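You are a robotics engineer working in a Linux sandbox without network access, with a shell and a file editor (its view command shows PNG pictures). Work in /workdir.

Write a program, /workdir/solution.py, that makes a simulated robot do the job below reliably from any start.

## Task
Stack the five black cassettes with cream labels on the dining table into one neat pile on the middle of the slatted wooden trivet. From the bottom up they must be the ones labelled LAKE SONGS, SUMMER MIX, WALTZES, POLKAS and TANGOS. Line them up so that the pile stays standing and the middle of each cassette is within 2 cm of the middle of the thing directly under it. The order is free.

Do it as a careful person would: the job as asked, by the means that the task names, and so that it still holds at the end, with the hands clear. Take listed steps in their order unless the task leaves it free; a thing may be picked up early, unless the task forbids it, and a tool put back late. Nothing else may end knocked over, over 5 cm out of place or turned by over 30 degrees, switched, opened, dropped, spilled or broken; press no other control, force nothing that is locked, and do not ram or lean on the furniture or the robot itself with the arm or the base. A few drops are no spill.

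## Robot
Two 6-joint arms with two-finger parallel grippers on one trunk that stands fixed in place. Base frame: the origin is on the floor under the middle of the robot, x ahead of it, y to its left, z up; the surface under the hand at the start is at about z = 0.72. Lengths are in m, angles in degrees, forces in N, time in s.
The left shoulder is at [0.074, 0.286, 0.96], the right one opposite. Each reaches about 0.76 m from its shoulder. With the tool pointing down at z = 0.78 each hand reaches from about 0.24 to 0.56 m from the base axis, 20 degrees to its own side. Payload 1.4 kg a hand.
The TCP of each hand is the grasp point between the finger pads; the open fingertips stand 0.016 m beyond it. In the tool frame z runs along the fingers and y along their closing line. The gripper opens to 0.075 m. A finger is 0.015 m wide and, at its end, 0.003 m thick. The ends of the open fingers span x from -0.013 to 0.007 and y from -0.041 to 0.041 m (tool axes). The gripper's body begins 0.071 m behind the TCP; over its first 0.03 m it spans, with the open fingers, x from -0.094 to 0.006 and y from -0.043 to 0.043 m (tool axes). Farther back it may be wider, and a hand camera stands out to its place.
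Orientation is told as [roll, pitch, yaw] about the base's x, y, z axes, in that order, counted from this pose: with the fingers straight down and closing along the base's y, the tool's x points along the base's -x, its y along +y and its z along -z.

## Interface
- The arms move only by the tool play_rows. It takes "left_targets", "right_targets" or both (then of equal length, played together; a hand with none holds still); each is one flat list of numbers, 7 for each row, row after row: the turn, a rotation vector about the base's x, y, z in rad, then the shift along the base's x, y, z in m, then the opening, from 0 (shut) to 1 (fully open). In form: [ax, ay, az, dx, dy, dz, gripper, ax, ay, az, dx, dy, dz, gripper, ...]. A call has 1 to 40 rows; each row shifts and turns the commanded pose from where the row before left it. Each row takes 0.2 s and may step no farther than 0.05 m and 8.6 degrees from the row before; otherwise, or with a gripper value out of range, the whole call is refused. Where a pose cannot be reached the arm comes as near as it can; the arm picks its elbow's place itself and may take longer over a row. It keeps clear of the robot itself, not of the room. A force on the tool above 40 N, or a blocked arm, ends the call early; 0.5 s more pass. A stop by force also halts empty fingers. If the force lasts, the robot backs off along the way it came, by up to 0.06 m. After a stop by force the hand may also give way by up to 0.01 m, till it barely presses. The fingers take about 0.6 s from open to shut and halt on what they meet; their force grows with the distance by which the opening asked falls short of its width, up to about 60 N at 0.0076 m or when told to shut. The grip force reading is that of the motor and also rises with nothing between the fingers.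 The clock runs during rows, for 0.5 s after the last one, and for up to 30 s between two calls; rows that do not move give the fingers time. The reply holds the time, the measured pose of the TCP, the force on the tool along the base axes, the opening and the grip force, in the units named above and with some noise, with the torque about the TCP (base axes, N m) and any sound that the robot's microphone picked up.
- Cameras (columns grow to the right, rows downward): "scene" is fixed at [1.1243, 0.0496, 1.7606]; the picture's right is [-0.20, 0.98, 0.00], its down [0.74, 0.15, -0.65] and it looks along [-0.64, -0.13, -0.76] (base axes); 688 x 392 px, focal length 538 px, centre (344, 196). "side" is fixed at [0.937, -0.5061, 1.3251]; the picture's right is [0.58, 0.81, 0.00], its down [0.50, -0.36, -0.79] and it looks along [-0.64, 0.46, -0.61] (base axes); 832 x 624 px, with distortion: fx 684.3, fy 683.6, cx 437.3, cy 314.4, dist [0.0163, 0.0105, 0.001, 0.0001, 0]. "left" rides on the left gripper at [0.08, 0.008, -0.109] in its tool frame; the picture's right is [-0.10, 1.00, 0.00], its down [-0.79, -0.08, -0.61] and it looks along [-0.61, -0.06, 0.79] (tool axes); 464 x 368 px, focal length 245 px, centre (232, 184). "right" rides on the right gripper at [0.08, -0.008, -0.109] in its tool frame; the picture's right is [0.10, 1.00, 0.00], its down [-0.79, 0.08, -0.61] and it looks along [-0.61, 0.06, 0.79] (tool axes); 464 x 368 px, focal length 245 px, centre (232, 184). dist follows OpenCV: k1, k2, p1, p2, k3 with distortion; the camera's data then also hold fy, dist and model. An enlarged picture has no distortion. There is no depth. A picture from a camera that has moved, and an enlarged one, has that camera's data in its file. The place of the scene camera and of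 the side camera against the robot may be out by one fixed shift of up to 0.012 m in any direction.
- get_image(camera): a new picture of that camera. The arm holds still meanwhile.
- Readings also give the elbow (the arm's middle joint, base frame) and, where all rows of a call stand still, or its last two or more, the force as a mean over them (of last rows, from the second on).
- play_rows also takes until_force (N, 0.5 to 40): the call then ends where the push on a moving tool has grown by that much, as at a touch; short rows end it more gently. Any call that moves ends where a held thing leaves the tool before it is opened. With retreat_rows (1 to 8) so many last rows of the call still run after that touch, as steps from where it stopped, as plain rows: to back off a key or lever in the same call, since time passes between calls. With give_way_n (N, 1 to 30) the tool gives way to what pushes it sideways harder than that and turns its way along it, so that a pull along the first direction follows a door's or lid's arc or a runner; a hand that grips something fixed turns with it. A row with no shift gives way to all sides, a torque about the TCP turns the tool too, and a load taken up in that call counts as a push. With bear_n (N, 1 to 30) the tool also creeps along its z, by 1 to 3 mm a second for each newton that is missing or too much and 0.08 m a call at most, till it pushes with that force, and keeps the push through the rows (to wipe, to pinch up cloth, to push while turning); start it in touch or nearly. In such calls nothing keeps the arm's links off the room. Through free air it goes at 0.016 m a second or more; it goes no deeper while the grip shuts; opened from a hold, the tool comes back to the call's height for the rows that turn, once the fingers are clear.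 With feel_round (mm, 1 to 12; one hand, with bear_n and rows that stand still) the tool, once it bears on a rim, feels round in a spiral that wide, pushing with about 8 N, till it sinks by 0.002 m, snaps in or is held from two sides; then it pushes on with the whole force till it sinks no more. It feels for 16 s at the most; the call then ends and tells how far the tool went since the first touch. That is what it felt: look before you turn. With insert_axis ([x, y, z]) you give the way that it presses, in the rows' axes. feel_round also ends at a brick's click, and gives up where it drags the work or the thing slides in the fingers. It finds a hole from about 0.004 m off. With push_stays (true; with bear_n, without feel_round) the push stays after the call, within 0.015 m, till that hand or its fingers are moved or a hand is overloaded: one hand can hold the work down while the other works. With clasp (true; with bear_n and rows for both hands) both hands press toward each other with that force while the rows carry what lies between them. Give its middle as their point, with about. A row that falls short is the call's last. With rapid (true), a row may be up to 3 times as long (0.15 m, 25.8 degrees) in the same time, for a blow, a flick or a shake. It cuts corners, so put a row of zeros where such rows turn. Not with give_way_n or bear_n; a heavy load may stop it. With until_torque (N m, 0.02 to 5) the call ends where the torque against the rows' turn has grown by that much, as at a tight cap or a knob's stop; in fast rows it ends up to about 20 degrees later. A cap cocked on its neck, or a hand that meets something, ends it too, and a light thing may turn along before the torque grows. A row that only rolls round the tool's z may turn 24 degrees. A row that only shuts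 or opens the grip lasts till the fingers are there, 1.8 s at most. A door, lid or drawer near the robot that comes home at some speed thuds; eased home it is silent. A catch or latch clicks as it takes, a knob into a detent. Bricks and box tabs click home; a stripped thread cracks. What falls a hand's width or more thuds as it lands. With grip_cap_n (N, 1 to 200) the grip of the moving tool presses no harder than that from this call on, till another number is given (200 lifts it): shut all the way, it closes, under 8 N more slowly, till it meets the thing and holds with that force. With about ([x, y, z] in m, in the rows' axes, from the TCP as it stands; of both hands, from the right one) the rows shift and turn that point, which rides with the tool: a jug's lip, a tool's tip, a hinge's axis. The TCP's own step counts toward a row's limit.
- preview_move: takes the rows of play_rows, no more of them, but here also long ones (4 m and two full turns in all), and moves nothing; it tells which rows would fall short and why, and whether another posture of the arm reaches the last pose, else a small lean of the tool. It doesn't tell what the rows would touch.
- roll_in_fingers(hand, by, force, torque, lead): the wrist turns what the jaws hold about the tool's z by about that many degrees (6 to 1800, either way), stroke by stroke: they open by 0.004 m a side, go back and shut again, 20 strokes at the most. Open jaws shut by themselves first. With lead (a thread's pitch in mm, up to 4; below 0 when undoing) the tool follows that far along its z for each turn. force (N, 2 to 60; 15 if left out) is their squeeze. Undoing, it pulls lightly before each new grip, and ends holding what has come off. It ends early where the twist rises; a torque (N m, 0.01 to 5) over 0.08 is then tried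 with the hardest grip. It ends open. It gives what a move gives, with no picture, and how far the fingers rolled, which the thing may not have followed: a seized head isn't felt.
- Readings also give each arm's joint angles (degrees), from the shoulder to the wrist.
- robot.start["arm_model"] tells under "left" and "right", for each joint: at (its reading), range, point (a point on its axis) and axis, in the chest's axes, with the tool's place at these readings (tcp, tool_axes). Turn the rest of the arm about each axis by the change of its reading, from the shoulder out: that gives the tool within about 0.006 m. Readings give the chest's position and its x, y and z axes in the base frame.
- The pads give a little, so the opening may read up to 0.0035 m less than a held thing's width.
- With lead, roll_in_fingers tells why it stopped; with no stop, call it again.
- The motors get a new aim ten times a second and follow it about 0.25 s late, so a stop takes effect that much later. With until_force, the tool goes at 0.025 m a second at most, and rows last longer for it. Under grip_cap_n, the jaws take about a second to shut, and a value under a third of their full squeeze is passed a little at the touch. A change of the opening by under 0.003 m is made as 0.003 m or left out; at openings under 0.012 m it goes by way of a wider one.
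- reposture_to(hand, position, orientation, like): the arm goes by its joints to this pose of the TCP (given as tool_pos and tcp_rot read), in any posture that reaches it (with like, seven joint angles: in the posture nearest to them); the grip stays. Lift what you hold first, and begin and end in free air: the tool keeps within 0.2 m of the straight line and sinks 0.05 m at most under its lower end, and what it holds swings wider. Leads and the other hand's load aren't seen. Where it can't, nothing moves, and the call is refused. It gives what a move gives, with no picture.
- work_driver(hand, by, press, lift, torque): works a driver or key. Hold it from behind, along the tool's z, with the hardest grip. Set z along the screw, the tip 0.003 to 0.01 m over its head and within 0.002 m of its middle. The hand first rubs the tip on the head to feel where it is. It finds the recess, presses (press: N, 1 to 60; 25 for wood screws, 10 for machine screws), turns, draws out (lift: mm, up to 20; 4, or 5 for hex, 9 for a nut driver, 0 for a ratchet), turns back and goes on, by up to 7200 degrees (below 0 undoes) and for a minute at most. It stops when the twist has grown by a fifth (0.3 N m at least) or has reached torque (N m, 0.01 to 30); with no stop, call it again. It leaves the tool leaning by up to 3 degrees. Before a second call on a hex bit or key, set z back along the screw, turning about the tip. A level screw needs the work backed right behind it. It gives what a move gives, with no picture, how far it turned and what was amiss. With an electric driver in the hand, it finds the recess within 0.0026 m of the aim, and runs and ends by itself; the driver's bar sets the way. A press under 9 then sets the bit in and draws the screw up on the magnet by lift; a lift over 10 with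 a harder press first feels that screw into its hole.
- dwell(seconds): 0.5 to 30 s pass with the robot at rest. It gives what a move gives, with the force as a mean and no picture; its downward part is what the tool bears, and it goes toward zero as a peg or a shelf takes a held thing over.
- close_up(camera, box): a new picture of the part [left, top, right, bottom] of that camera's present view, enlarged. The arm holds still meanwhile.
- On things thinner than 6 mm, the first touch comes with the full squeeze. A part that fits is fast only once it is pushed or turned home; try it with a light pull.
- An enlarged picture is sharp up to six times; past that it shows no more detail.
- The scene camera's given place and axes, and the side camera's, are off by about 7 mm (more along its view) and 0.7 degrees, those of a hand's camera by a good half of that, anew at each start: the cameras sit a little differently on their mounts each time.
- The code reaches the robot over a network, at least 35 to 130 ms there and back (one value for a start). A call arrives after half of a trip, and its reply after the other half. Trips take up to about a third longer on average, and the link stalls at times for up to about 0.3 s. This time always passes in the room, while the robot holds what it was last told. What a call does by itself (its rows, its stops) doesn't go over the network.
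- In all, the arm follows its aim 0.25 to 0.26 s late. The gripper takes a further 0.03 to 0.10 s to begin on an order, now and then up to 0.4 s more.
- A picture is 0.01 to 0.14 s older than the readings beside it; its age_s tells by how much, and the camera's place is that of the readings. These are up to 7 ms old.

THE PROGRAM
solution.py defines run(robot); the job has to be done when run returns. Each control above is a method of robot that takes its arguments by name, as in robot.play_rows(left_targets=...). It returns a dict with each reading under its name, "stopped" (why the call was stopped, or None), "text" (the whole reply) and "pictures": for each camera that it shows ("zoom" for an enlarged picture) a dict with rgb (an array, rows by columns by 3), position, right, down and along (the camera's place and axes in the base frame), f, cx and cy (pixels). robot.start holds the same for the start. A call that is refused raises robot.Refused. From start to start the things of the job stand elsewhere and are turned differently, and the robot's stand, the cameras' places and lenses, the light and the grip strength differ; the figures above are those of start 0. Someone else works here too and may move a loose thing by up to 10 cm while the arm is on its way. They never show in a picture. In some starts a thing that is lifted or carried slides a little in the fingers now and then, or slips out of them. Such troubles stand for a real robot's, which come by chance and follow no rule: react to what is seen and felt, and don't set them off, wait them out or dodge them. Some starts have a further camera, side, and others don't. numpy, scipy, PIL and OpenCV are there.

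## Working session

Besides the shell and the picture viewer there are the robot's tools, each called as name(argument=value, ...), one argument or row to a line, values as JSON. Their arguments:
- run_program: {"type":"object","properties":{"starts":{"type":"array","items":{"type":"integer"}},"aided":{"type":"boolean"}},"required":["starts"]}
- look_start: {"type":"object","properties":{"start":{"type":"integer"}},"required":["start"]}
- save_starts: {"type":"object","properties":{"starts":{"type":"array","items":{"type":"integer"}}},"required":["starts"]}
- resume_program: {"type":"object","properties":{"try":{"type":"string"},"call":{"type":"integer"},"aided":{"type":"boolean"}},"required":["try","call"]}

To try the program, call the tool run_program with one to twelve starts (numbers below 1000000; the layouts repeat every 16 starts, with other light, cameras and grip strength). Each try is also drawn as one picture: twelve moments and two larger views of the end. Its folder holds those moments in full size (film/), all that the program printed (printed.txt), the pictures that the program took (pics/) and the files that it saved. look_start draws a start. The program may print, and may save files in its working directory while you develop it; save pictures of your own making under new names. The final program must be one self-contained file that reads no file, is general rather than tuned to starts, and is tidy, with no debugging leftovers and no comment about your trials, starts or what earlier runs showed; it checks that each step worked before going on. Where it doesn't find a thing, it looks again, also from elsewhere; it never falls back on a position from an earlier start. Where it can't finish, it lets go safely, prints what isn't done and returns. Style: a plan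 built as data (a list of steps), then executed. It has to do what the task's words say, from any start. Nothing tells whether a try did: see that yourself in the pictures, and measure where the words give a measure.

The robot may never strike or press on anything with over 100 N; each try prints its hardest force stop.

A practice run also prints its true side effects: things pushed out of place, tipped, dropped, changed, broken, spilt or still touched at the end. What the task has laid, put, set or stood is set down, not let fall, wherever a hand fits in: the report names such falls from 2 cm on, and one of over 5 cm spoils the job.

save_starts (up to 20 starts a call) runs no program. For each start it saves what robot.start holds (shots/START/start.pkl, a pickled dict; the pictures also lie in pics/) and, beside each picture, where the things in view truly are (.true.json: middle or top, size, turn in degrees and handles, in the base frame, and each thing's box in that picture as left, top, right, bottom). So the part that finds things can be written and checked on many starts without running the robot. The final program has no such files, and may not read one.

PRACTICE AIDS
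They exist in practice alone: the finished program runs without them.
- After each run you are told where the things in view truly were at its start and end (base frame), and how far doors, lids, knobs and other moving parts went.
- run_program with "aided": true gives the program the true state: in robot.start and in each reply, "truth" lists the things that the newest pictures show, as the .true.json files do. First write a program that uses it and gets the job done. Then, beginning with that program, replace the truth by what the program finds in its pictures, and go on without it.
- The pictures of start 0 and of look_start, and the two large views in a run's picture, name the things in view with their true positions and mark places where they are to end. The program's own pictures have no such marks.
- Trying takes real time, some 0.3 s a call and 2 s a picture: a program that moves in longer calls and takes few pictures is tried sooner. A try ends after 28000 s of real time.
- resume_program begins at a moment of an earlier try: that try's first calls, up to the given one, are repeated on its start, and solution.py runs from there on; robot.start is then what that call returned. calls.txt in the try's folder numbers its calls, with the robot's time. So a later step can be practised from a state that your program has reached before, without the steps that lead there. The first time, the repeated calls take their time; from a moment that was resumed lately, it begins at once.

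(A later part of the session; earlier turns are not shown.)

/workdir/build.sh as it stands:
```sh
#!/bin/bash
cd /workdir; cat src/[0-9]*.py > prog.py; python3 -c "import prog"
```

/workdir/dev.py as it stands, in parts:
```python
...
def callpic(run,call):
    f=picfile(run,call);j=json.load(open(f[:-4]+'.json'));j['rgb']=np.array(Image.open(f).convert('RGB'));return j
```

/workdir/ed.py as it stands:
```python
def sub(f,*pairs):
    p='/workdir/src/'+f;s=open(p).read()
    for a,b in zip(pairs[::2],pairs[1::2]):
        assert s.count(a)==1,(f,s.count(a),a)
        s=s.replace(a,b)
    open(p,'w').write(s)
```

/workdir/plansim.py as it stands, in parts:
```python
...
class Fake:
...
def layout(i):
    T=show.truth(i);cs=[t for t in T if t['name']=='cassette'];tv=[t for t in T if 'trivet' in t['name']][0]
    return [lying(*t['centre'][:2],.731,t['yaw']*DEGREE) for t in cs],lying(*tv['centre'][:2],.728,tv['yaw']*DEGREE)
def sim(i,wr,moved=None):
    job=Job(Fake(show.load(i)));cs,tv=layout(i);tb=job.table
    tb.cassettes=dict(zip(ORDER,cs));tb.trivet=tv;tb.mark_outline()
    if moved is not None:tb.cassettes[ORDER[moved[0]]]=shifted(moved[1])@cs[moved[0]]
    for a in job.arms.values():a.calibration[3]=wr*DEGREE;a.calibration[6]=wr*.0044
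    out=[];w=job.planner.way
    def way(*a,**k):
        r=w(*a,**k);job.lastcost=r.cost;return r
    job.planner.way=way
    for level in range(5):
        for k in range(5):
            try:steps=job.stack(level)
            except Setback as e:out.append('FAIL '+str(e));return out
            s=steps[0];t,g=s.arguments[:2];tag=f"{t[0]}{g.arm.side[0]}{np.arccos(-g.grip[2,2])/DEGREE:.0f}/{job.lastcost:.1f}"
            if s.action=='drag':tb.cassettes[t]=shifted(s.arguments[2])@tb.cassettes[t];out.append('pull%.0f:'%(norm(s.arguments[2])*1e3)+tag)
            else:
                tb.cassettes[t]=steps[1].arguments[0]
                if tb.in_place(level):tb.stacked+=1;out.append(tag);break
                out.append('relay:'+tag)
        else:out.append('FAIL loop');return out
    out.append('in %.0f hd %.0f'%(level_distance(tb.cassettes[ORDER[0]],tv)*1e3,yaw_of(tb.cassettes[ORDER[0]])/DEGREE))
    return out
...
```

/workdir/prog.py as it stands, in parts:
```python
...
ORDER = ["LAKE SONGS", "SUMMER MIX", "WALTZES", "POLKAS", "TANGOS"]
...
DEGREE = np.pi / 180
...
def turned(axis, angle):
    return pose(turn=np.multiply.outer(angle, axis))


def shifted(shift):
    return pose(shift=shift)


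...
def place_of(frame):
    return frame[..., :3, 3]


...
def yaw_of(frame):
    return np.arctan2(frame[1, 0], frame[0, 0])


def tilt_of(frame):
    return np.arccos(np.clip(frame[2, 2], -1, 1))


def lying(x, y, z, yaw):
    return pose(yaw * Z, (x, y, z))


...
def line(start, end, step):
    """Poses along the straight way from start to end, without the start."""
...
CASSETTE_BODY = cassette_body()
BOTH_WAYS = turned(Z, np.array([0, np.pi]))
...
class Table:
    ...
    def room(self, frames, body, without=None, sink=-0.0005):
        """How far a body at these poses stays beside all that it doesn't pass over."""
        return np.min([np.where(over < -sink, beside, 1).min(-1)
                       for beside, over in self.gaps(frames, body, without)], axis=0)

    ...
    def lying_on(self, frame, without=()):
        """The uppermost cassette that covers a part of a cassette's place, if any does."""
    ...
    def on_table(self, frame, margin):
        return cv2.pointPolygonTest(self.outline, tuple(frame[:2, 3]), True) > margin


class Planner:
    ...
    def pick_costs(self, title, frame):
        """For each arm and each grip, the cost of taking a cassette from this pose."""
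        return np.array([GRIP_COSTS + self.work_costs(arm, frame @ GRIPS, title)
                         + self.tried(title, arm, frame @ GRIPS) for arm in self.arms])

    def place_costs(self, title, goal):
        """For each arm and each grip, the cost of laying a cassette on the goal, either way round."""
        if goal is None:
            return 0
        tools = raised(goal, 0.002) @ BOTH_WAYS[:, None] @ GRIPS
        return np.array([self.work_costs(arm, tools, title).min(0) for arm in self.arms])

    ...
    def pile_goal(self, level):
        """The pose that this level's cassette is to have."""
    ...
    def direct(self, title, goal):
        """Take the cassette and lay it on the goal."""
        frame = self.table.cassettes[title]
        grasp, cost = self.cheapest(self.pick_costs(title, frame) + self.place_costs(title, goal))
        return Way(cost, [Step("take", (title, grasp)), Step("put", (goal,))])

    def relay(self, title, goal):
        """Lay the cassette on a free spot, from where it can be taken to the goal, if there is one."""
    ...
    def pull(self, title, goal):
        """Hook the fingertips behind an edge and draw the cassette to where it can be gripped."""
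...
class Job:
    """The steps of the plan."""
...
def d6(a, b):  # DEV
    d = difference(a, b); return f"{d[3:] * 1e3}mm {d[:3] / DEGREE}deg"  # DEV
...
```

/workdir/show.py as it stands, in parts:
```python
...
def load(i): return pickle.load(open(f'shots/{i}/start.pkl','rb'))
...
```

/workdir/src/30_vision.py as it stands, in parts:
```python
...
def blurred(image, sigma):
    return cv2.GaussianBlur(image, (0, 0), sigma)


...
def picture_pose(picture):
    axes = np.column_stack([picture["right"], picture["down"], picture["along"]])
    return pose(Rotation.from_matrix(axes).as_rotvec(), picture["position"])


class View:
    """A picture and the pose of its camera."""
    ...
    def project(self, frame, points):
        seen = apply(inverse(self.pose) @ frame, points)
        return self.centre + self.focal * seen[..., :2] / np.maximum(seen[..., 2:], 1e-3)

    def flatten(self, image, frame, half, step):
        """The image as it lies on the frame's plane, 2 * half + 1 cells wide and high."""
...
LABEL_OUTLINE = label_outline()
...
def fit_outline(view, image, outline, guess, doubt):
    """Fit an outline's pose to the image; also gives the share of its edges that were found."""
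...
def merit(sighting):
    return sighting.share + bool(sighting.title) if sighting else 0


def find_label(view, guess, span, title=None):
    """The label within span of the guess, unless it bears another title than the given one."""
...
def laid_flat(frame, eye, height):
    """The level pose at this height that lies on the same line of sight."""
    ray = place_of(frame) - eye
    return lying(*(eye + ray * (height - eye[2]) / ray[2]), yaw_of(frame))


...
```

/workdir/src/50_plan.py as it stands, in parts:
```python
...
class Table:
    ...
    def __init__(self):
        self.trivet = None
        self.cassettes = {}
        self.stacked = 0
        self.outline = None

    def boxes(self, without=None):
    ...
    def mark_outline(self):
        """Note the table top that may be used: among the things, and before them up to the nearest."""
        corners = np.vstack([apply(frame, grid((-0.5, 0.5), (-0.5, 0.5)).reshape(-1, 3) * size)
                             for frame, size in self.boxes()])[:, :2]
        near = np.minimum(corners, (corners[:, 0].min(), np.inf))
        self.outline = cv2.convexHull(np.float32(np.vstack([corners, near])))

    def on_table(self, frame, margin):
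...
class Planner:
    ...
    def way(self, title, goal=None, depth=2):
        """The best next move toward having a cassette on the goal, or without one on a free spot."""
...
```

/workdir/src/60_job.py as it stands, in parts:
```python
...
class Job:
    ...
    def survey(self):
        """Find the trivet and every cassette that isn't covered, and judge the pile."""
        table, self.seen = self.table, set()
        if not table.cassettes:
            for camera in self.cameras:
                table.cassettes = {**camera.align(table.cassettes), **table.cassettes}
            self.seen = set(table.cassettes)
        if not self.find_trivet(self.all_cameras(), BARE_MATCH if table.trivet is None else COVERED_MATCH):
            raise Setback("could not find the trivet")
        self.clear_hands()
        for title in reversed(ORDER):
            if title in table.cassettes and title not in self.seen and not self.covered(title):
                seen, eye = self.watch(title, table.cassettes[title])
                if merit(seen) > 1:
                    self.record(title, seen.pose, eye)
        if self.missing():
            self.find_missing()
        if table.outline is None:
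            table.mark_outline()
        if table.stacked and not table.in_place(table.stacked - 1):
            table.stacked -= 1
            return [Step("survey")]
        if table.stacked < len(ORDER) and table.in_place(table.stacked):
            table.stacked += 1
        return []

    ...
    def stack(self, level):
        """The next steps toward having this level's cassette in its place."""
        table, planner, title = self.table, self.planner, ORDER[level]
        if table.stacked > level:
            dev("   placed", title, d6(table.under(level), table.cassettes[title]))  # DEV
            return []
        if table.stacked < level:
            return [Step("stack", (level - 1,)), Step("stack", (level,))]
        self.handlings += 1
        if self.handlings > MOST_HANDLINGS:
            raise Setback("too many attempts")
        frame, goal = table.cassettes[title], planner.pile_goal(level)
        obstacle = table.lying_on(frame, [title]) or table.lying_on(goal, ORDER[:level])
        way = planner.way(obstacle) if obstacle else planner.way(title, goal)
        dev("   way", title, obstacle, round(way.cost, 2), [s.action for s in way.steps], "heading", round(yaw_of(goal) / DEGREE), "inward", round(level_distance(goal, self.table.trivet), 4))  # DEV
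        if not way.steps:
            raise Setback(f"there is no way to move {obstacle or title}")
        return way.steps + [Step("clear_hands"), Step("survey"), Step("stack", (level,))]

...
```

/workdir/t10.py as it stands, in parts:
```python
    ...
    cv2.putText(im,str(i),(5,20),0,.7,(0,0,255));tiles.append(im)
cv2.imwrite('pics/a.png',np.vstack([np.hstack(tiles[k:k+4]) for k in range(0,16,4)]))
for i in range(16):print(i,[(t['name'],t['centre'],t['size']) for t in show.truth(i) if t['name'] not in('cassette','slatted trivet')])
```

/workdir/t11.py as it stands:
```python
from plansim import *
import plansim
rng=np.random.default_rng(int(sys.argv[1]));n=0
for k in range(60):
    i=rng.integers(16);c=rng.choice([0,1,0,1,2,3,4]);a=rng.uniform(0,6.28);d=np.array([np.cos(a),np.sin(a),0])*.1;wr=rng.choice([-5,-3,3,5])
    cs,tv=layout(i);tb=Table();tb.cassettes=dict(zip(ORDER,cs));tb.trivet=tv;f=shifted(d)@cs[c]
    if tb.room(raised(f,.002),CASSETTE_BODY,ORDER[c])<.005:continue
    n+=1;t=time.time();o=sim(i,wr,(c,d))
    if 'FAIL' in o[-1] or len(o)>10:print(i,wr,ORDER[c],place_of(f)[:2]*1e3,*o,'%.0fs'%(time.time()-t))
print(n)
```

```bash
cd /workdir && ls runs | tail -30; grep -v "settle\|feel\|reset" runs/020_start4/dev.txt | tail -60 | cut -c1-220; echo; grep -v "settle\|feel\|reset" runs/020_start12/dev.txt | tail -50 | cut -c1-220
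```

```text
016_start6
016_start8
017_start2
018_start10
018_start11
018_start14
018_start2
018_start3
018_start5
018_start6
018_start8
018_start9
019_start0
019_start1
019_start14
019_start2
019_start3
019_start5
019_start6
019_start8
020_start1
020_start10
020_start11
020_start12
020_start13
020_start15
020_start2
020_start4
020_start7
020_start9
135    placed LAKE SONGS [ 4.6  1.4 11. ]mm [  0.    0.  -24.8]deg
135    way SUMMER MIX None 10.03 ['drag'] heading 20 inward 0.0047
135    approach SUMMER MIX right lean 36 [ 0.  42.5  7.9]
139    guide SUMMER MIX 2.0 [-3.7 -0.7 -3. ]mm [-0.6  0.6  0.4]deg True
144    guide SUMMER MIX 2.0 [-2.2 -1.3 -2.5]mm [ 0.  -0.1 -0.2]deg True
150    down [0.4 0.7 0. ]mm [ 0.1 -0.  -0. ]deg
156    trivet scene 0.42 0.42 0.001
160    way SUMMER MIX None 6.94 ['drag'] heading 20 inward 0.0048
160    approach SUMMER MIX right lean 12 [63.3  0.   8.7]
163    guide SUMMER MIX 2.0 [ 0.8 -2.2 -0.6]mm [-0.3  0.7  0.6]deg True
167    guide SUMMER MIX 0.87 [-2.  -0.3 -1.4]mm [-0.1 -0.3  0.1]deg True
170    down [ 1.  -0.6  1.1]mm [-0. -0.  0.]deg
176    trivet scene 0.42 0.42 0.001
180    way SUMMER MIX None 4.78 ['take', 'put'] heading 20 inward 0.0048
180    approach SUMMER MIX right lean 48 [43.5 -0.   5.4]
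183    guide SUMMER MIX 2.0 [-2.9 -1.3 -0.9]mm [0.4 0.6 0.3]deg True
187    guide SUMMER MIX 1.99 [ 1.1 -0.4  1. ]mm [ 0.1 -0.3 -0.1]deg True
192    down [-0.  -0.4  1. ]mm [-0.   0.2  0. ]deg
195    load SUMMER MIX 0.85 [1.  0.5 0.3]mm [-0.5  0.  -0.2]deg [-23.7   0.5  37.3]
196 TESTDROP SUMMER MIX [-49.9 -41.4  39.2]mm [  -1.4   -0.1 -158. ]deg
197 SETBACK put test drop 
200    trivet scene 0.33 0.3 0.0151
254    placed LAKE SONGS [ 4.6  1.3 11. ]mm [  0.    0.  -24.8]deg
254    way SUMMER MIX None 11.41 ['drag'] heading 20 inward 0.0048
254    approach SUMMER MIX right lean 44 [-60.2   0.    7. ]
258    guide SUMMER MIX 2.0 [ 2.1 -1.6  3.7]mm [ 0.3 -0.1 -0.2]deg False
263    guide SUMMER MIX 0.88 [-0.3 -1.5 -0.7]mm [-0.3 -0.5 -0.3]deg False
270    down [ 0.3 -0.3 -1.1]mm [-0.2 -0.1 -0.1]deg
276    trivet scene 0.34 0.31 0.015
307    way SUMMER MIX None inf ['take', 'put'] heading 20 inward 0.0048
307    approach SUMMER MIX left lean 16 [9.2 0.  8.4]
308    FORCE 22.7
309    FORCE 25.1
309 SETBACK take the left arm did not get to its place 
310 SETBACK clear_hands the left arm did not get to its place 
313    trivet scene 0.34 0.31 0.015
344    placed LAKE SONGS [ 4.6  1.3 11. ]mm [  0.    0.  -24.8]deg
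344    way SUMMER MIX None inf ['take', 'put'] heading 20 inward 0.0048
344    approach SUMMER MIX left lean 16 [9.2 0.  8.4]
346    FORCE 14.2
347    FORCE 19.7
347 SETBACK take the left arm did not get to its place 
348    STOPPED stopped in row 19 (left hand): the force on the tool passed its limit at 40 N (the readings are from after the stop); the commanded pose is now the measured one ['t: 395.2', "left joints allow a turn about
348 SETBACK clear_hands the left arm was stopped: stopped in row 19 (left hand): the force on the tool passed its limit at 40 N (the readings are from after the stop); the commanded pose is now the measured one 
351    trivet scene 0.34 0.31 0.015
382    placed LAKE SONGS [ 4.6  1.3 11. ]mm [  0.    0.  -24.8]deg
382    way SUMMER MIX None inf ['take', 'put'] heading 20 inward 0.0048
382    approach SUMMER MIX left lean 16 [9.2 0.  8.4]
383    FORCE 22.4
384    FORCE 30.6
384 SETBACK take the left arm did not get to its place 
385 SETBACK clear_hands the left arm did not get to its place 
388    trivet scene 0.34 0.31 0.015
419    placed LAKE SONGS [ 4.6  1.3 11. ]mm [  0.    0.  -24.8]deg
419    way SUMMER MIX None inf ['take', 'put'] heading 20 inward 0.0048
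419    approach SUMMER MIX left lean 16 [9.2 0.  8.4]
421    FORCE 16.1
422    FORCE 19.9
422 SETBACK take the left arm did not get to its place 
423 SETBACK clear_hands the left arm did not get to its place 

44    guide TANGOS 2.0 [ 2.8 -0.6 -2.5]mm [-0.2  0.1 -0.2]deg True
46    way LAKE SONGS None 7.8 ['drag'] heading 0 inward 0.004
46    approach LAKE SONGS left lean 36 [ 0.  42.5  7.9]
49    guide LAKE SONGS 2.0 [-0.2  0.2  0.4]mm [ 0.1 -0.1  0.1]deg True
54 SETBACK drag LAKE SONGS is not where it was 
58    trivet scene 0.87 0.87 0.001
75    way LAKE SONGS None inf ['take', 'put'] heading 0 inward 0.004
75    approach LAKE SONGS left lean 16 [9.2 0.  8.4]
78    guide LAKE SONGS 0.81 [-0.2 -1.5 -3.7]mm [ 0.7  0.1 -0.3]deg True
78 SETBACK take LAKE SONGS needs another grip 
81    trivet scene 0.87 0.87 0.001
86    way LAKE SONGS None inf ['take', 'put'] heading 0 inward 0.004
86    approach LAKE SONGS left lean 16 [9.2 0.  8.4]
88    guide LAKE SONGS 0.81 [0.3 0.7 0.5]mm [0.5 0.2 0. ]deg True
88 SETBACK take LAKE SONGS needs another grip 
91    trivet scene 0.87 0.87 0.001
96    way LAKE SONGS None inf ['take', 'put'] heading 0 inward 0.004
96    approach LAKE SONGS left lean 16 [9.2 0.  8.4]
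98    guide LAKE SONGS 0.8 [-0.2 -0.6 -0.6]mm [ 0.5  0.3 -0.1]deg True
98 SETBACK take LAKE SONGS needs another grip 
101    trivet scene 0.87 0.87 0.001
106    way LAKE SONGS None inf ['take', 'put'] heading 0 inward 0.004
106    approach LAKE SONGS left lean 16 [9.2 0.  8.4]
108    guide LAKE SONGS 0.78 [-0.6 -0.3 -0.2]mm [ 0.4  0.1 -0.1]deg True
108 SETBACK take LAKE SONGS needs another grip 
111    trivet scene 0.87 0.87 0.001
116    way LAKE SONGS None inf ['take', 'put'] heading 0 inward 0.004
116    approach LAKE SONGS left lean 16 [9.2 0.  8.4]
118    guide LAKE SONGS 0.79 [0.2 0.1 0.5]mm [ 0.3  0.2 -0.1]deg True
118 SETBACK take LAKE SONGS needs another grip 
121    trivet scene 0.87 0.87 0.001
126    way LAKE SONGS None inf ['take', 'put'] heading 0 inward 0.004
126    approach LAKE SONGS left lean 16 [9.2 0.  8.4]
128    guide LAKE SONGS 0.81 [ 0.3 -0.5 -0.4]mm [ 0.2 -0.  -0.2]deg True
128 SETBACK take LAKE SONGS needs another grip 
131    trivet scene 0.87 0.87 0.001
136    way LAKE SONGS None inf ['take', 'put'] heading 0 inward 0.004
136    approach LAKE SONGS left lean 16 [9.2 0.  8.4]
138    guide LAKE SONGS 0.81 [ 0.2  0.1 -0.5]mm [ 0.1 -0.3  0. ]deg True
138 SETBACK take LAKE SONGS needs another grip 
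141    trivet scene 0.87 0.87 0.001
146    way LAKE SONGS None inf ['take', 'put'] heading 0 inward 0.004
146    approach LAKE SONGS left lean 16 [9.2 0.  8.4]
148    guide LAKE SONGS 0.81 [-0.1 -0.1  0.1]mm [ 0.2 -0.  -0.1]deg True
148 SETBACK take LAKE SONGS needs another grip 
151    trivet scene 0.87 0.87 0.001
156    way LAKE SONGS None inf ['take', 'put'] heading 0 inward 0.004
156    approach LAKE SONGS left lean 16 [9.2 0.  8.4]
158    guide LAKE SONGS 0.81 [ 0.  -0.5 -0.2]mm [0.2 0.1 0. ]deg True
158 SETBACK take LAKE SONGS needs another grip 
```

```bash
cd /workdir && ls runs/020_start12 runs/020_start12/film shots | head -90; cat show.py dev.py mc.py; ls runs/020_start12/pics | head
```

```text
runs/020_start12:
calls.txt
dev.txt
film
film.png
pics
printed.txt
solution.py

runs/020_start12/film:
00_0s.png
01_8s.png
02_23s.png
03_35s.png
04_49s.png
05_65s.png
06_85s.png
07_95s.png
08_109s.png
09_126s.png
10_156s.png
11_171s.png

shots:
0
1
10
11
12
13
14
15
2
3
4
5
6
7
8
9
import pickle,json,numpy as np,cv2,sys
def load(i): return pickle.load(open(f'shots/{i}/start.pkl','rb'))
def truth(i):
    out=[]
    import glob
    for f in sorted(glob.glob(f'shots/{i}/pics/*.true.json')):
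        for t in json.load(open(f))['things']:
            if not any(o['name']==t['name'] and o['centre']==t['centre'] for o in out): out.append(t)
    return out
if __name__=='__main__':
    for i in range(16):
        s=load(i)
        print(i,list(s['pictures']),s['left_tool_pos'],s['right_tool_pos'],s['chest position'],s['left_tcp_rot'],s['right_tcp_rot'])
        for c,p in s['pictures'].items(): print('    cam',c,p['rgb'].shape,p['position'],p['f'],p.get('dist'))
        for t in truth(i): print('      ',t['name'],t['centre'],t['size'],t['yaw'],t['tilt'],t['foot_top_z'])
import sys;sys.path.insert(0,'/workdir')
from prog import *
import pickle
np.set_printoptions(suppress=True,linewidth=200,precision=1)
def grip(end,lean,off,h=.0015):
    return turned(Z,end)@shifted([-off,0,h-CASSETTE[2]])@turned(Y,-lean*DEGREE)@FINGERS_DOWN@shifted([-.006,0,-.0165])
def up(T,h): return shifted(h*Z)@T
def d6(a,b):
    d=difference(a,b);return f"{d[3:]*1e3}mm {d[:3]/DEGREE}deg"
def tpose(t): return lying(*t['centre'][:2],t['centre'][2]+.0055,t['yaw']*DEGREE)
def st(a,tag,target=None):
    r=a.reply;s=a.side
    print(tag,'lag',(a.chain.joints(a.aim)-a.joints)/DEGREE,'F',r[s+'_ft_force'],'w',a.width,r[s+'_grip_force'],'' if target is None else 'miss '+d6(a.pose(),target))
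import json,glob
from PIL import Image
def loadpic(run,n):
    f=glob.glob(f'/workdir/runs/{run}/pics/{n:03d}_*.png')[0];j=json.load(open(f[:-4]+'.json'));j['rgb']=np.array(Image.open(f).convert('RGB'));return j
def picfile(run,call):
    calls=[int(l.split()[0]) for l in open(f'/workdir/runs/{run}/calls.txt') if l.split()[-1] in('close_up','get_image')]
    fs=[f for f in sorted(glob.glob(f'/workdir/runs/{run}/pics/*.png'),key=lambda f:int(f.split('/')[-1].split('_')[0])) if not f.split('/')[-1].startswith('000')]
    assert len(fs)==len(calls),(len(fs),len(calls))
    return fs[max(i for i,c in enumerate(calls) if c<=call)]
def callpic(run,call):
    f=picfile(run,call);j=json.load(open(f[:-4]+'.json'));j['rgb']=np.array(Image.open(f).convert('RGB'));return j
from dev import *;from mont import mont
mont([picfile(sys.argv[1],int(n)) for n in sys.argv[3:]],int(sys.argv[2]))
000_left.json
000_left.png
000_right.json
000_right.png
000_scene.json
000_scene.png
000_side.json
000_side.png
006_scene.json
006_scene.png
```

View /workdir/start0/pics/000_scene.png

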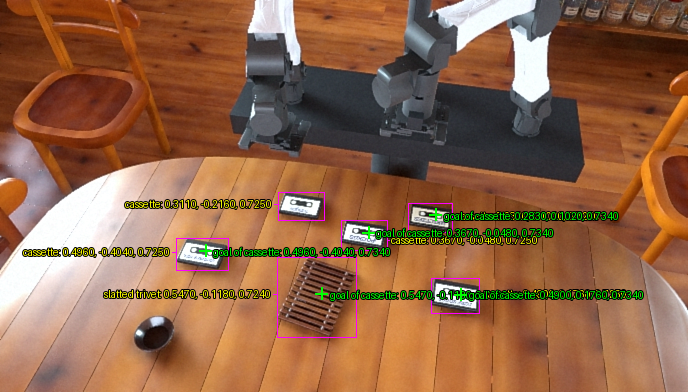

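```bash
cd /workdir && cat > t20.py <<'E'
from dev import *
import show
ims=[]
for i in range(16):
    s=show.load(i);p=s['pictures']['scene'];v=View(p,picture_pose(p))
    f=v.flatten(v.rgb,lying(.5,0,.72,0),(100,180),.004).astype(np.uint8).copy()
    for x in np.arange(.1,.91,.1):cv2.line(f,(int((x-.1)/.004),0),(int((x-.1)/.004),6),(255,255,0),1)
    cv2.line(f,(25,0),(25,400),(0,255,255),1)
    for y in np.arange(-.6,.61,.2):cv2.line(f,(0,int(180+y/.004)),(30,int(180+y/.004)),(0,255,255),1)
    cv2.putText(f,str(i),(160,20),0,.6,(255,255,255),2)
    ims.append(f)
Image.fromarray(np.vstack([np.hstack(ims[:8]),np.hstack(ims[8:])])).save('pics/a.png')
E
python3 t20.py
```

```text
(no output)
```

View /workdir/pics/a.png

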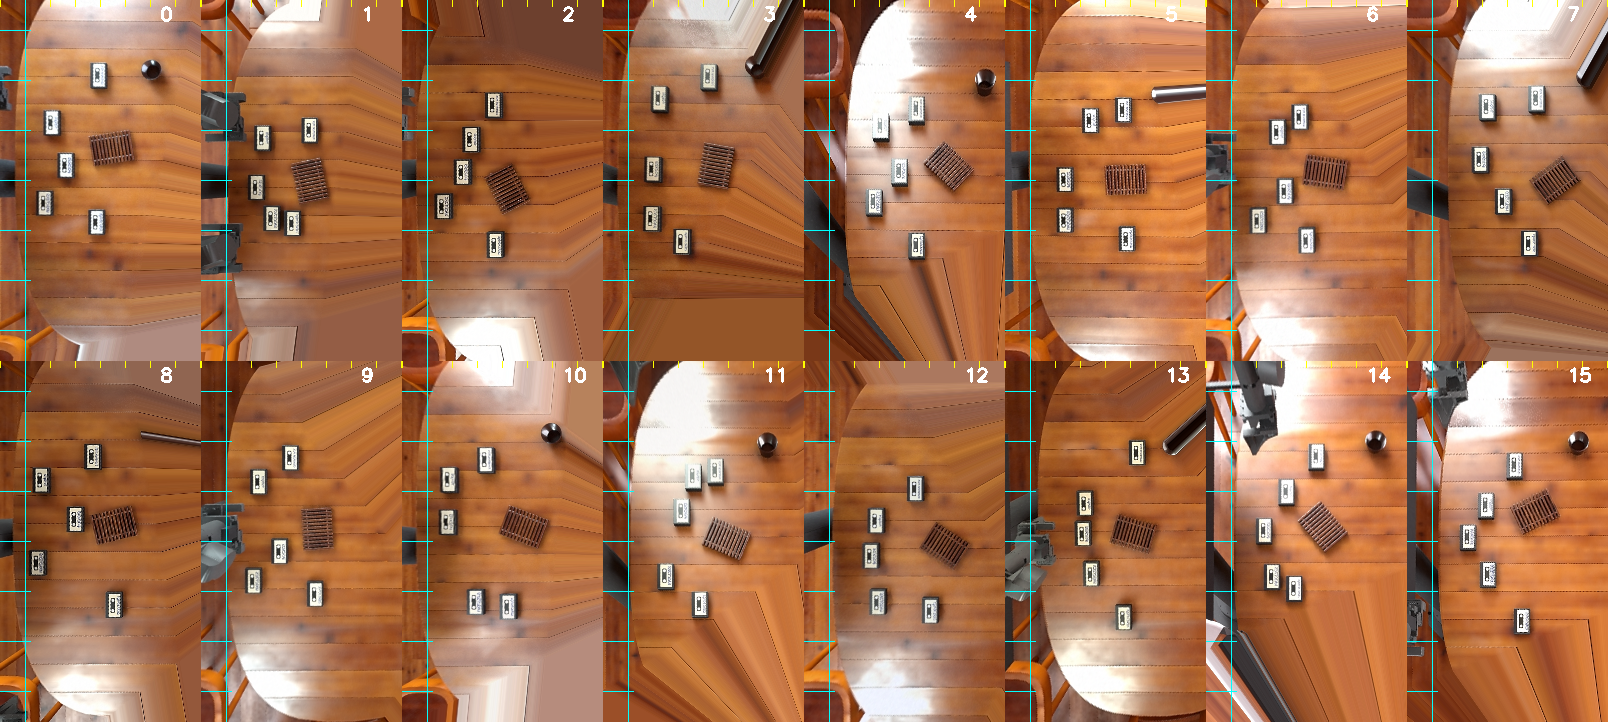

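```bash
cd /workdir && cat > /tmp/e.py <<'E'
import sys;sys.path.insert(0,'/workdir')
from ed import sub
sub('50_plan.py',
'''        self.outline = None
''','''        self.front = None
        self.outline = np.empty((0, 2))
''',
'''        near = np.minimum(corners, (corners[:, 0].min(), np.inf))
        self.outline = cv2.convexHull(np.float32(np.vstack([corners, near])))
''','''        self.front = self.front or corners[:, 0].min()
        near = np.minimum(corners, (self.front, np.inf))
        self.outline = cv2.convexHull(np.float32(np.vstack([self.outline, corners, near])))[:, 0]
''')
sub('60_job.py',
'''        if table.outline is None:
            table.mark_outline()
''','''        table.mark_outline()
''',
'''        if not way.steps:
''','''        if way.cost == np.inf:
''')
E
python3 /tmp/e.py && ./build.sh && sed -i 's/    if moved is not None:tb.cassettes\[ORDER\[moved\[0\]\]\]=shifted(moved\[1\])@cs\[moved\[0\]\]/&;tb.mark_outline()/' plansim.py && nproc && (for s in 1 2 3; do OMP_NUM_THREADS=1 timeout 550 python3 t11.py $s > /tmp/o$s.txt 2>&1 & done; wait; cat /tmp/o[123].txt | cut -c1-250)
```

```text
2
7 -5 SUMMER MIX [ 708.1 -329.9] pull75:Ll36/8.9 Ll48/6.4 FAIL there is no way to move SUMMER MIX 3s
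7 5 LAKE SONGS [680.  235.8] FAIL there is no way to move LAKE SONGS 2s
12 -5 LAKE SONGS [647.1 177.3] FAIL there is no way to move LAKE SONGS 1s
8 5 WALTZES [174.2 122. ] Ll44/3.5 Sr28/1.1 FAIL there is no way to move WALTZES 1s
44
8 -3 WALTZES [168.8 107.2] pull30:Ll28/4.0 Ll44/2.3 Sr32/1.4 FAIL there is no way to move WALTZES 2s
13 -5 SUMMER MIX [ 708.6 -304.7] pull30:Ll28/5.5 Ll44/3.8 FAIL there is no way to move SUMMER MIX 2s
8 -3 TANGOS [ 183.8 -208.5] pull30:Ll28/4.0 Ll44/2.3 Sr32/1.4 Wr32/1.2 Pr36/1.3 FAIL there is no way to move TANGOS 2s
9 -3 LAKE SONGS [649.2 161. ] FAIL there is no way to move LAKE SONGS 1s
8 5 WALTZES [182.  135.8] Ll44/3.5 Sr28/1.1 FAIL there is no way to move WALTZES 1s
8 -5 LAKE SONGS [663. 246.] FAIL there is no way to move LAKE SONGS 1s
13 -5 SUMMER MIX [ 712.9 -360.4] pull30:Ll28/5.5 Ll44/3.8 FAIL there is no way to move SUMMER MIX 1s
44
12 3 LAKE SONGS [692.8 220.2] FAIL there is no way to move LAKE SONGS 2s
7 3 SUMMER MIX [ 672.  -379.7] pull50:Ll36/7.0 Ll48/4.8 FAIL there is no way to move SUMMER MIX 2s
12 5 LAKE SONGS [699.3 301.3] FAIL there is no way to move LAKE SONGS 1s
7 5 LAKE SONGS [680.6 238. ] FAIL there is no way to move LAKE SONGS 1s
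50
```

```bash
cd /workdir && sed -n 250,310p runs/020_start4/calls.txt | cut -c1-60 | tr '\n' ';'; python3 mc.py 020_start4 3 253 258 263 276 279 306
```

```text
250 284.6 s close_up;251 284.7 s close_up;252 284.9 s close_up;253 288.0 s play_rows;254 288.8 s reposture_to;255 292.3 s play_rows;256 298.9 s play_rows;257 298.9 s close_up;258 299.1 s close_up;259 299.2 s preview_move;260 302.8 s play_rows;261 304.6 s play_rows;262 304.7 s close_up;263 304.9 s close_up;264 305.0 s preview_move;265 306.4 s play_rows;266 308.2 s play_rows;267 309.8 s play_rows;268 311.0 s play_rows;269 312.2 s play_rows;270 313.4 s play_rows;271 316.4 s play_rows;272 317.8 s play_rows;273 325.4 s play_rows;274 326.2 s reposture_to;275 327.8 s play_rows;276 327.9 s close_up;277 328.0 s close_up;278 328.2 s close_up;279 328.4 s close_up;280 328.6 s close_up;281 328.7 s get_image;282 329.8 s close_up;283 329.9 s close_up;284 330.0 s close_up;285 330.2 s close_up;286 330.4 s close_up;287 330.6 s close_up;288 330.7 s close_up;289 330.9 s close_up;290 331.0 s close_up;291 331.1 s close_up;292 331.4 s close_up;293 333.7 s play_rows;294 333.8 s get_image;295 334.7 s close_up;296 334.9 s close_up;297 335.0 s close_up;298 335.2 s close_up;299 335.3 s close_up;300 335.4 s close_up;301 335.6 s close_up;302 335.7 s close_up;303 335.8 s close_up;304 336.0 s close_up;305 336.2 s close_up;306 338.4 s play_rows;307 339.2 s reposture_to;308 347.9 s play_rows;309 349.1 s play_rows;310 357.5 s play_rows;
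```

View /workdir/pics/a.png

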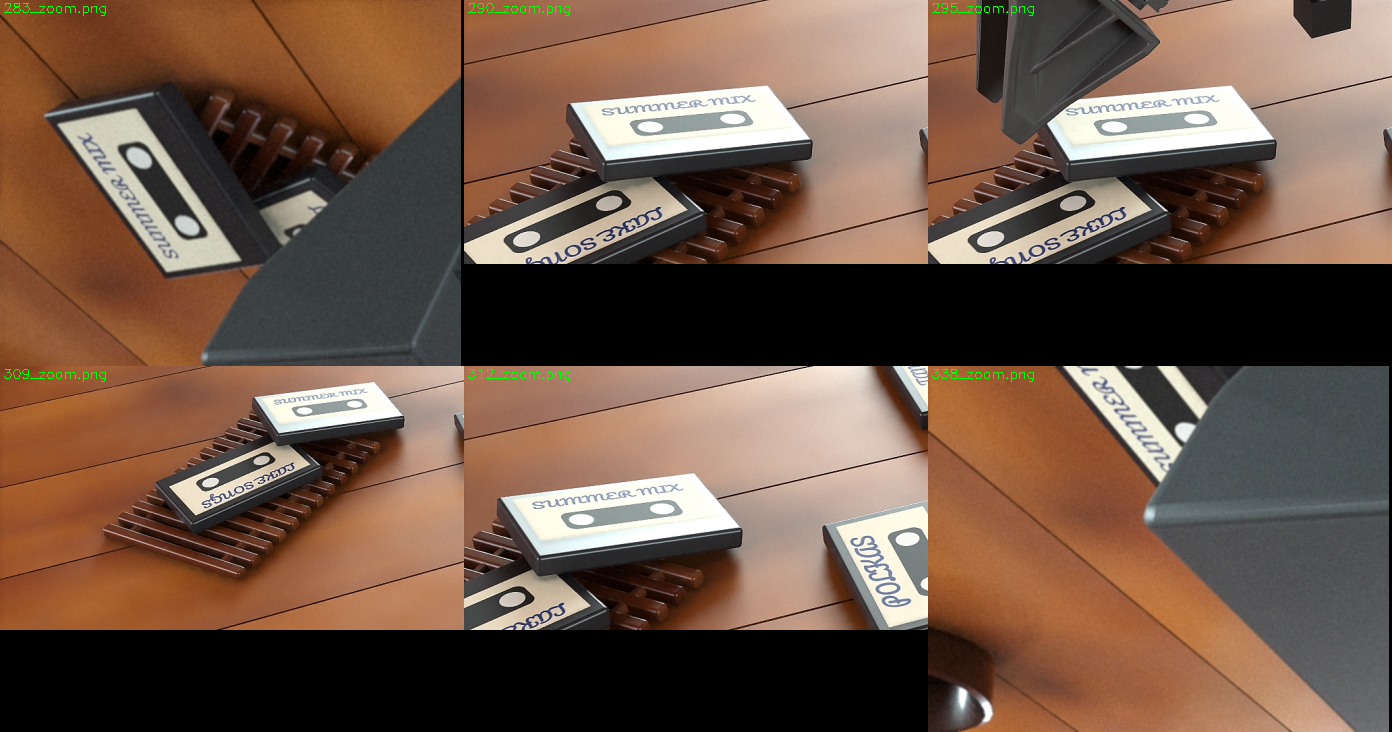

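```bash
cd /workdir && cat > t21.py <<'E'
from plansim import *
from plansim import Fake
run='020_start4'
p=callpic(run,279);v=View(p,picture_pose(p))
cs,tv=layout(4)
def fit(call,guesses):
    p=callpic(run,call);v=View(p,picture_pose(p));best=None
    for g in guesses:
        s=find_label(v,g,.03)
        if merit(s)>merit(best):best=s
    return best
S=fit(279,[lying(x,y,.745,-172*DEGREE)@turned(Y,t*DEGREE) for x in(.58,.6) for y in(-.106,-.13) for t in(-10,0,10)])
L=fit(276,[lying(*tv[:2,3],.739,y*DEGREE) for y in(20,200)])
print(S,L)
fix=shifted(place_of(tv)+(-.004,0,.011)-place_of(L.pose))
pickle.dump((fix@S.pose,lying(*place_of(fix@L.pose),yaw_of(L.pose))),open('/tmp/s4.pkl','wb'))
print(place_of(fix@S.pose)*1e3,tilt_of(S.pose)/DEGREE,yaw_of(S.pose)/DEGREE,place_of(tv)*1e3,yaw_of(L.pose)/DEGREE)
E
python3 t21.py
```

```text
Sighting(pose=array([[-1. ,  0.2, -0.2,  0.6],
       [-0.2, -1. , -0.1, -0. ],
       [-0.2, -0. ,  1. ,  0.8],
       [ 0. ,  0. ,  0. ,  1. ]]), title='SUMMER MIX', share=np.float64(0.6398305084745762)) Sighting(pose=array([[ 0.9, -0.3,  0. ,  0.7],
       [ 0.3,  0.9, -0. , -0.1],
       [ 0. ,  0. ,  1. ,  0.7],
       [ 0. ,  0. ,  0. ,  1. ]]), title='LAKE SONGS', share=np.float64(0.9703389830508474))
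[595.9 -36.9 788.8] 11.796016865404964 -171.16879805267504 [670. -52. 728.] 18.475495391364408
```

```bash
cd /workdir && cat > t22.py <<'E'
from plansim import *
S,L=pickle.load(open('/tmp/s4.pkl','rb'))
cs,tv=layout(4)
for pos in [(.60,-.106,.742),(.59,-.115,.741),(.61,-.10,.743)]:
  for wr in (-4,0,4):
    job=Job(Fake(show.load(4)));tb=job.table
    tb.cassettes=dict(zip(ORDER,cs));tb.trivet=tv;tb.mark_outline()
    for a in job.arms.values():a.calibration[3]=wr*DEGREE;a.calibration[6]=wr*.0044
    S[:3,3]=pos
    tb.cassettes['SUMMER MIX']=S.copy();tb.cassettes['LAKE SONGS']=L;tb.stacked=1
    pl=job.planner;t='SUMMER MIX';goal=pl.pile_goal(1)
    print(pos,wr,'ob',tb.lying_on(goal,ORDER[:1]),'pick',pl.pick_costs(t,S).min(),'place',pl.place_costs(t,goal).min(),'direct',pl.direct(t,goal).cost,'pull',pl.pull(t,goal).cost,pl.pull(t,None).cost,'relay',pl.relay(t,goal).cost,'way',pl.way(t,goal).cost)
print({k:place_of(v)*1e3 for k,v in tb.cassettes.items()})
for quarter, length in itertools.product(range(4), (0.03, 0.05, 0.075, 0.105, 0.14)):
    frame=S;heading=quarter*np.pi/2
    stroke = -length * (frame @ turned(Z, heading))[:3, 0] * (1, 1, 0)
    way = shifted(np.linspace(0, 1, 8)[:, None] * stroke) @ frame
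    print(quarter,length,stroke*1e3,tb.on_table(way[-1],.01),tb.room(way[1:], CASSETTE_BODY, t, sink=0.004)*1e3,pl.pick_costs(t,way[-1]).min())
E
python3 t22.py
```

```text
(0.6, -0.106, 0.742) -4 ob None pick 0.7617954452706994 place 0.0 direct 6.6989740799874395 pull 7.112284923673053 2.7108504358181786 relay 5.896843241049037 way 6.6989740799874395
(0.6, -0.106, 0.742) 0 ob None pick 0.6757657967124928 place 0.0 direct 3.69027949821065 pull 5.5354899505049255 2.462988230072053 relay 5.3940141002868645 way 3.69027949821065
(0.6, -0.106, 0.742) 4 ob None pick 0.6757657967124928 place 0.0 direct 3.69027949821065 pull 5.5354899505049255 2.462988230072053 relay 5.3940141002868645 way 3.69027949821065
(0.59, -0.115, 0.741) -4 ob None pick 0.724382781229088 place 0.0 direct inf pull 6.78973850839283 2.4971726637343066 relay 5.790551322492162 way 6.78973850839283
(0.59, -0.115, 0.741) 0 ob None pick 0.6711111111111111 place 0.0 direct 3.9574150580483476 pull 5.361168830015355 2.4447841760435742 relay 5.284862941399307 way 3.9574150580483476
(0.59, -0.115, 0.741) 4 ob None pick 0.6711111111111111 place 0.0 direct 3.9574150580483476 pull 5.361168830015355 2.4447841760435742 relay 5.284862941399307 way 3.9574150580483476
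(0.61, -0.1, 0.743) -4 ob None pick 0.8788238321021006 place 0.0 direct 4.665402897245529 pull 7.294562752252718 2.7287986210517343 relay 6.107142178958188 way 4.665402897245529
(0.61, -0.1, 0.743) 0 ob None pick 0.7929661513782738 place 0.0 direct 2.771947618635786 pull 5.730018822917718 2.6645093762616683 relay 5.604485006030396 way 2.771947618635786
(0.61, -0.1, 0.743) 4 ob None pick 0.7929661513782738 place 0.0 direct 2.771947618635786 pull 5.730018822917718 2.6645093762616683 relay 5.604485006030396 way 2.771947618635786
{'LAKE SONGS': array([666., -52., 739.]), 'SUMMER MIX': array([ 610., -100.,  743.]), 'WALTZES': array([378.,  98., 731.]), 'POLKAS': array([477., -23., 731.]), 'TANGOS': array([ 402., -201.,  731.])}
0 0.03 [29.   4.5  0. ] True [  0.6  -3.6  -7.7 -10.3  -9.7 -13.9 -18. ] 2.671126739977042
0 0.05 [48.4  7.5  0. ] True [ -2.2  -9.1  -9.7 -16.6 -23.5 -28.8 -27.7] inf
0 0.075 [72.6 11.3  0. ] True [ -5.6  -9.7 -20.1 -28.8 -28.7 -36.4 -42.3] inf
0 0.105 [101.6  15.8   0. ] True [ -9.8 -18.  -28.4 -33.3 -42.3 -51.7 -58.8] inf
0 0.14 [135.5  21.1   0. ] False [ -9.8 -27.7 -33.3 -45.  -56.  -53.  -42. ] inf
1 0.03 [-4.8 29.6  0. ] True [ 4.   3.3  2.7  2.   1.3  0.6 -0.1] 0.9972229165102207
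1 0.05 [-8.  49.3  0. ] True [ 3.6  2.4  1.3  0.1 -1.  -2.2 -1.6] 0.8775510204081632
1 0.075 [-12.  74.   0.] True [ 3.   1.3 -0.4 -2.2 -2.2 -2.2 -2.2] 0.9315066660014766
1 0.105 [-16.9 103.6   0. ] True [ 2.3 -0.1 -2.5 -2.2 -2.2 -2.9 10.6] 1.2705217971300444
1 0.14 [-22.5 138.1   0. ] True [ 1.5 -1.7 -2.2 -3.   5.7 25.4 28.8] 1.023587191871766
2 0.03 [-29.   -4.5  -0. ] True [ 8.8 13.  17.1 21.3 25.4 24.7 20.6] 0.6247700515546006
2 0.05 [-48.4  -7.5  -0. ] True [11.6 18.5 25.4 21.9 15.   8.7  9.7] 0.6009039280295835
2 0.075 [-72.6 -11.3  -0. ] True [15.1 25.4 18.5  8.7  8.8 10.4 12. ] 0.6
2 0.105 [-101.6  -15.8   -0. ] True [19.2 20.6  9.   9.7 12.  14.3 16.5] 0.6
2 0.14 [-135.5  -21.1   -0. ] True [24.  10.9  9.7 12.7 15.8 15.6 -0.6] 0.6
3 0.03 [  4.8 -29.6  -0. ] True [ 5.4  6.1  6.8  7.5  8.1 12.2 15.8] 0.76
3 0.05 [  8.  -49.3  -0. ] True [ 5.9  7.   8.1 15.1 16.7 17.8 19. ] 0.7243694004600807
3 0.075 [ 12. -74.  -0.] True [ 6.4  8.1 16.1 17.8 19.5 27.6 36.5] 0.6936816233934133
3 0.105 [  16.9 -103.6   -0. ] True [ 7.1 15.8 18.2 23.4 36.5 49.7 62.8] 0.6860946131534543
3 0.14 [  22.5 -138.1   -0. ] False [ 7.9 17.4 23.4 41.5 57.9 76.  93. ] 0.7048569891696145
```

```bash
cd /workdir && cat > t23.py <<'E'
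from plansim import *
import os
data=[]
for d in sorted(glob.glob('runs/01[4-9]_*')+glob.glob('runs/020_*')):
    run=d.split('/')[1];i=int(run.split('start')[1])%16
    cs,tv=layout(i)
    st={c:json.load(open(f'{d}/pics/000_{c}.json')) for c in('scene','side') if os.path.exists(f'{d}/pics/000_{c}.json')}
    calls=[l.split() for l in open(d+'/calls.txt')]
    key=(i,)
    if any(x[0]==i for x in data):continue
    fs=sorted(glob.glob(d+'/pics/*_zoom.png'),key=lambda f:int(f.split('/')[-1].split('_')[0]))
    got=set()
    for f in fs[:60]:
        j=json.load(open(f[:-4]+'.json'));cam=[c for c in st if np.allclose(st[c]['position'],j['position'],atol=1e-3)]
        if not cam:continue
        j['rgb']=np.array(Image.open(f).convert('RGB'));v=View(j,picture_pose(j))
        for k,c in enumerate(cs):
            px=v.project(c,np.zeros((1,3)))[0]
            if (np.abs(px/v.size-.5)<.2).all() and (cam[0],k) not in got:
                s=max([find_label(v,c@b,.025) for b in BOTH_WAYS],key=merit)
                if s:got.add((cam[0],k));data.append((i,cam[0],k,f,c,s.pose,s.share,s.title))
pickle.dump(data,open('/tmp/gl.pkl','wb'))
for i,cam,k,f,c,p,sh,t in data:
    if sh<.9:print(i,cam,k,f,round(sh,2),t,d6(c,p)[:25],round(tilt_of(p)/DEGREE,1))
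print(len(data))
E
python3 t23.py
```

```text
4 scene 4 runs/015_start4/pics/009_zoom.png 0.61 TANGOS [ 36.2 101.8  61.6]mm [ 2 2.2
150
```

```bash
cd /workdir && cat > t24.py <<'E'
from plansim import *
data=pickle.load(open('/tmp/gl.pkl','rb'))
def ld(f):
    j=json.load(open(f[:-4]+'.json'));j['rgb']=np.array(Image.open(f).convert('RGB'));return j
pics=[ld(d[3]) for d in data]
S,L=pickle.load(open('/tmp/s4.pkl','rb'))
for mix in [(0,.5,.5),(1,0,0),(.5,.5,0),(1,.5,-.5),(0,2,-1),(1,1,-1),(2,0,-1),(0,3,-2)]:
    out=[]
    for (i,cam,k,f,c,p,sh,t),j in zip(data,pics):
        v=View(j,picture_pose(j));img=blurred(v.rgb@np.float32(mix),.7)
        eye=place_of(v.pose)
        g=laid_flat(p,eye,.731) if sh<.9 else p
        fr,share=fit_outline(v,img,LABEL_OUTLINE,g,(.3,.05))
        fr,share=fit_outline(v,img,LABEL_OUTLINE,fr,(.3,.05))
        out.append((i,cam=='side',share,(fr[2,3]-.731)*1e3,tilt_of(fr)/DEGREE))
    o=np.array(out);res=o[:,3].copy()
    for i in range(16):
        for s in(0,1):
            m=(o[:,0]==i)&(o[:,1]==s)
            if m.any():res[m]-=np.median(res[m])
    bad=np.array([d[6]<.9 for d in data])
    print(mix,'share',np.percentile(o[:,2],[0,2,10,50])*100,'dz',np.percentile(abs(res),[50,90,98,100]),'glare',o[bad][:,2]*100,res[bad],o[bad][:,4])
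E
python3 t24.py; cp runs/015_start4/pics/009_zoom.png pics/a.png
```

```text
(0, 0.5, 0.5) share [ 52.5 100.  100.  100. ] dz [0.7 2.7 4.6 7.4] glare [52.5] [-2.9] [0.4]
(1, 0, 0) share [ 73.3 100.  100.  100. ] dz [0.6 2.7 4.5 7.3] glare [73.3] [-1.9] [0.4]
(0.5, 0.5, 0) share [ 67.8 100.  100.  100. ] dz [0.6 2.7 4.5 7.4] glare [67.8] [-2.] [0.4]
(1, 0.5, -0.5) share [ 79.2 100.  100.  100. ] dz [0.6 2.6 4.6 7.2] glare [79.2] [-2.1] [0.4]
(0, 2, -1) share [ 72.9 100.  100.  100. ] dz [0.6 2.6 4.6 7.3] glare [72.9] [-2.3] [0.4]
(1, 1, -1) share [ 84.7 100.  100.  100. ] dz [0.6 2.6 4.5 7.1] glare [84.7] [-2.1] [0.4]
(2, 0, -1) share [ 97.5 100.  100.  100. ] dz [0.6 2.6 4.5 6.9] glare [97.5] [-2.1] [0.5]
(0, 3, -2) share [ 83.1 100.  100.  100. ] dz [0.6 2.7 4.5 6.9] glare [83.1] [-2.4] [0.4]
```

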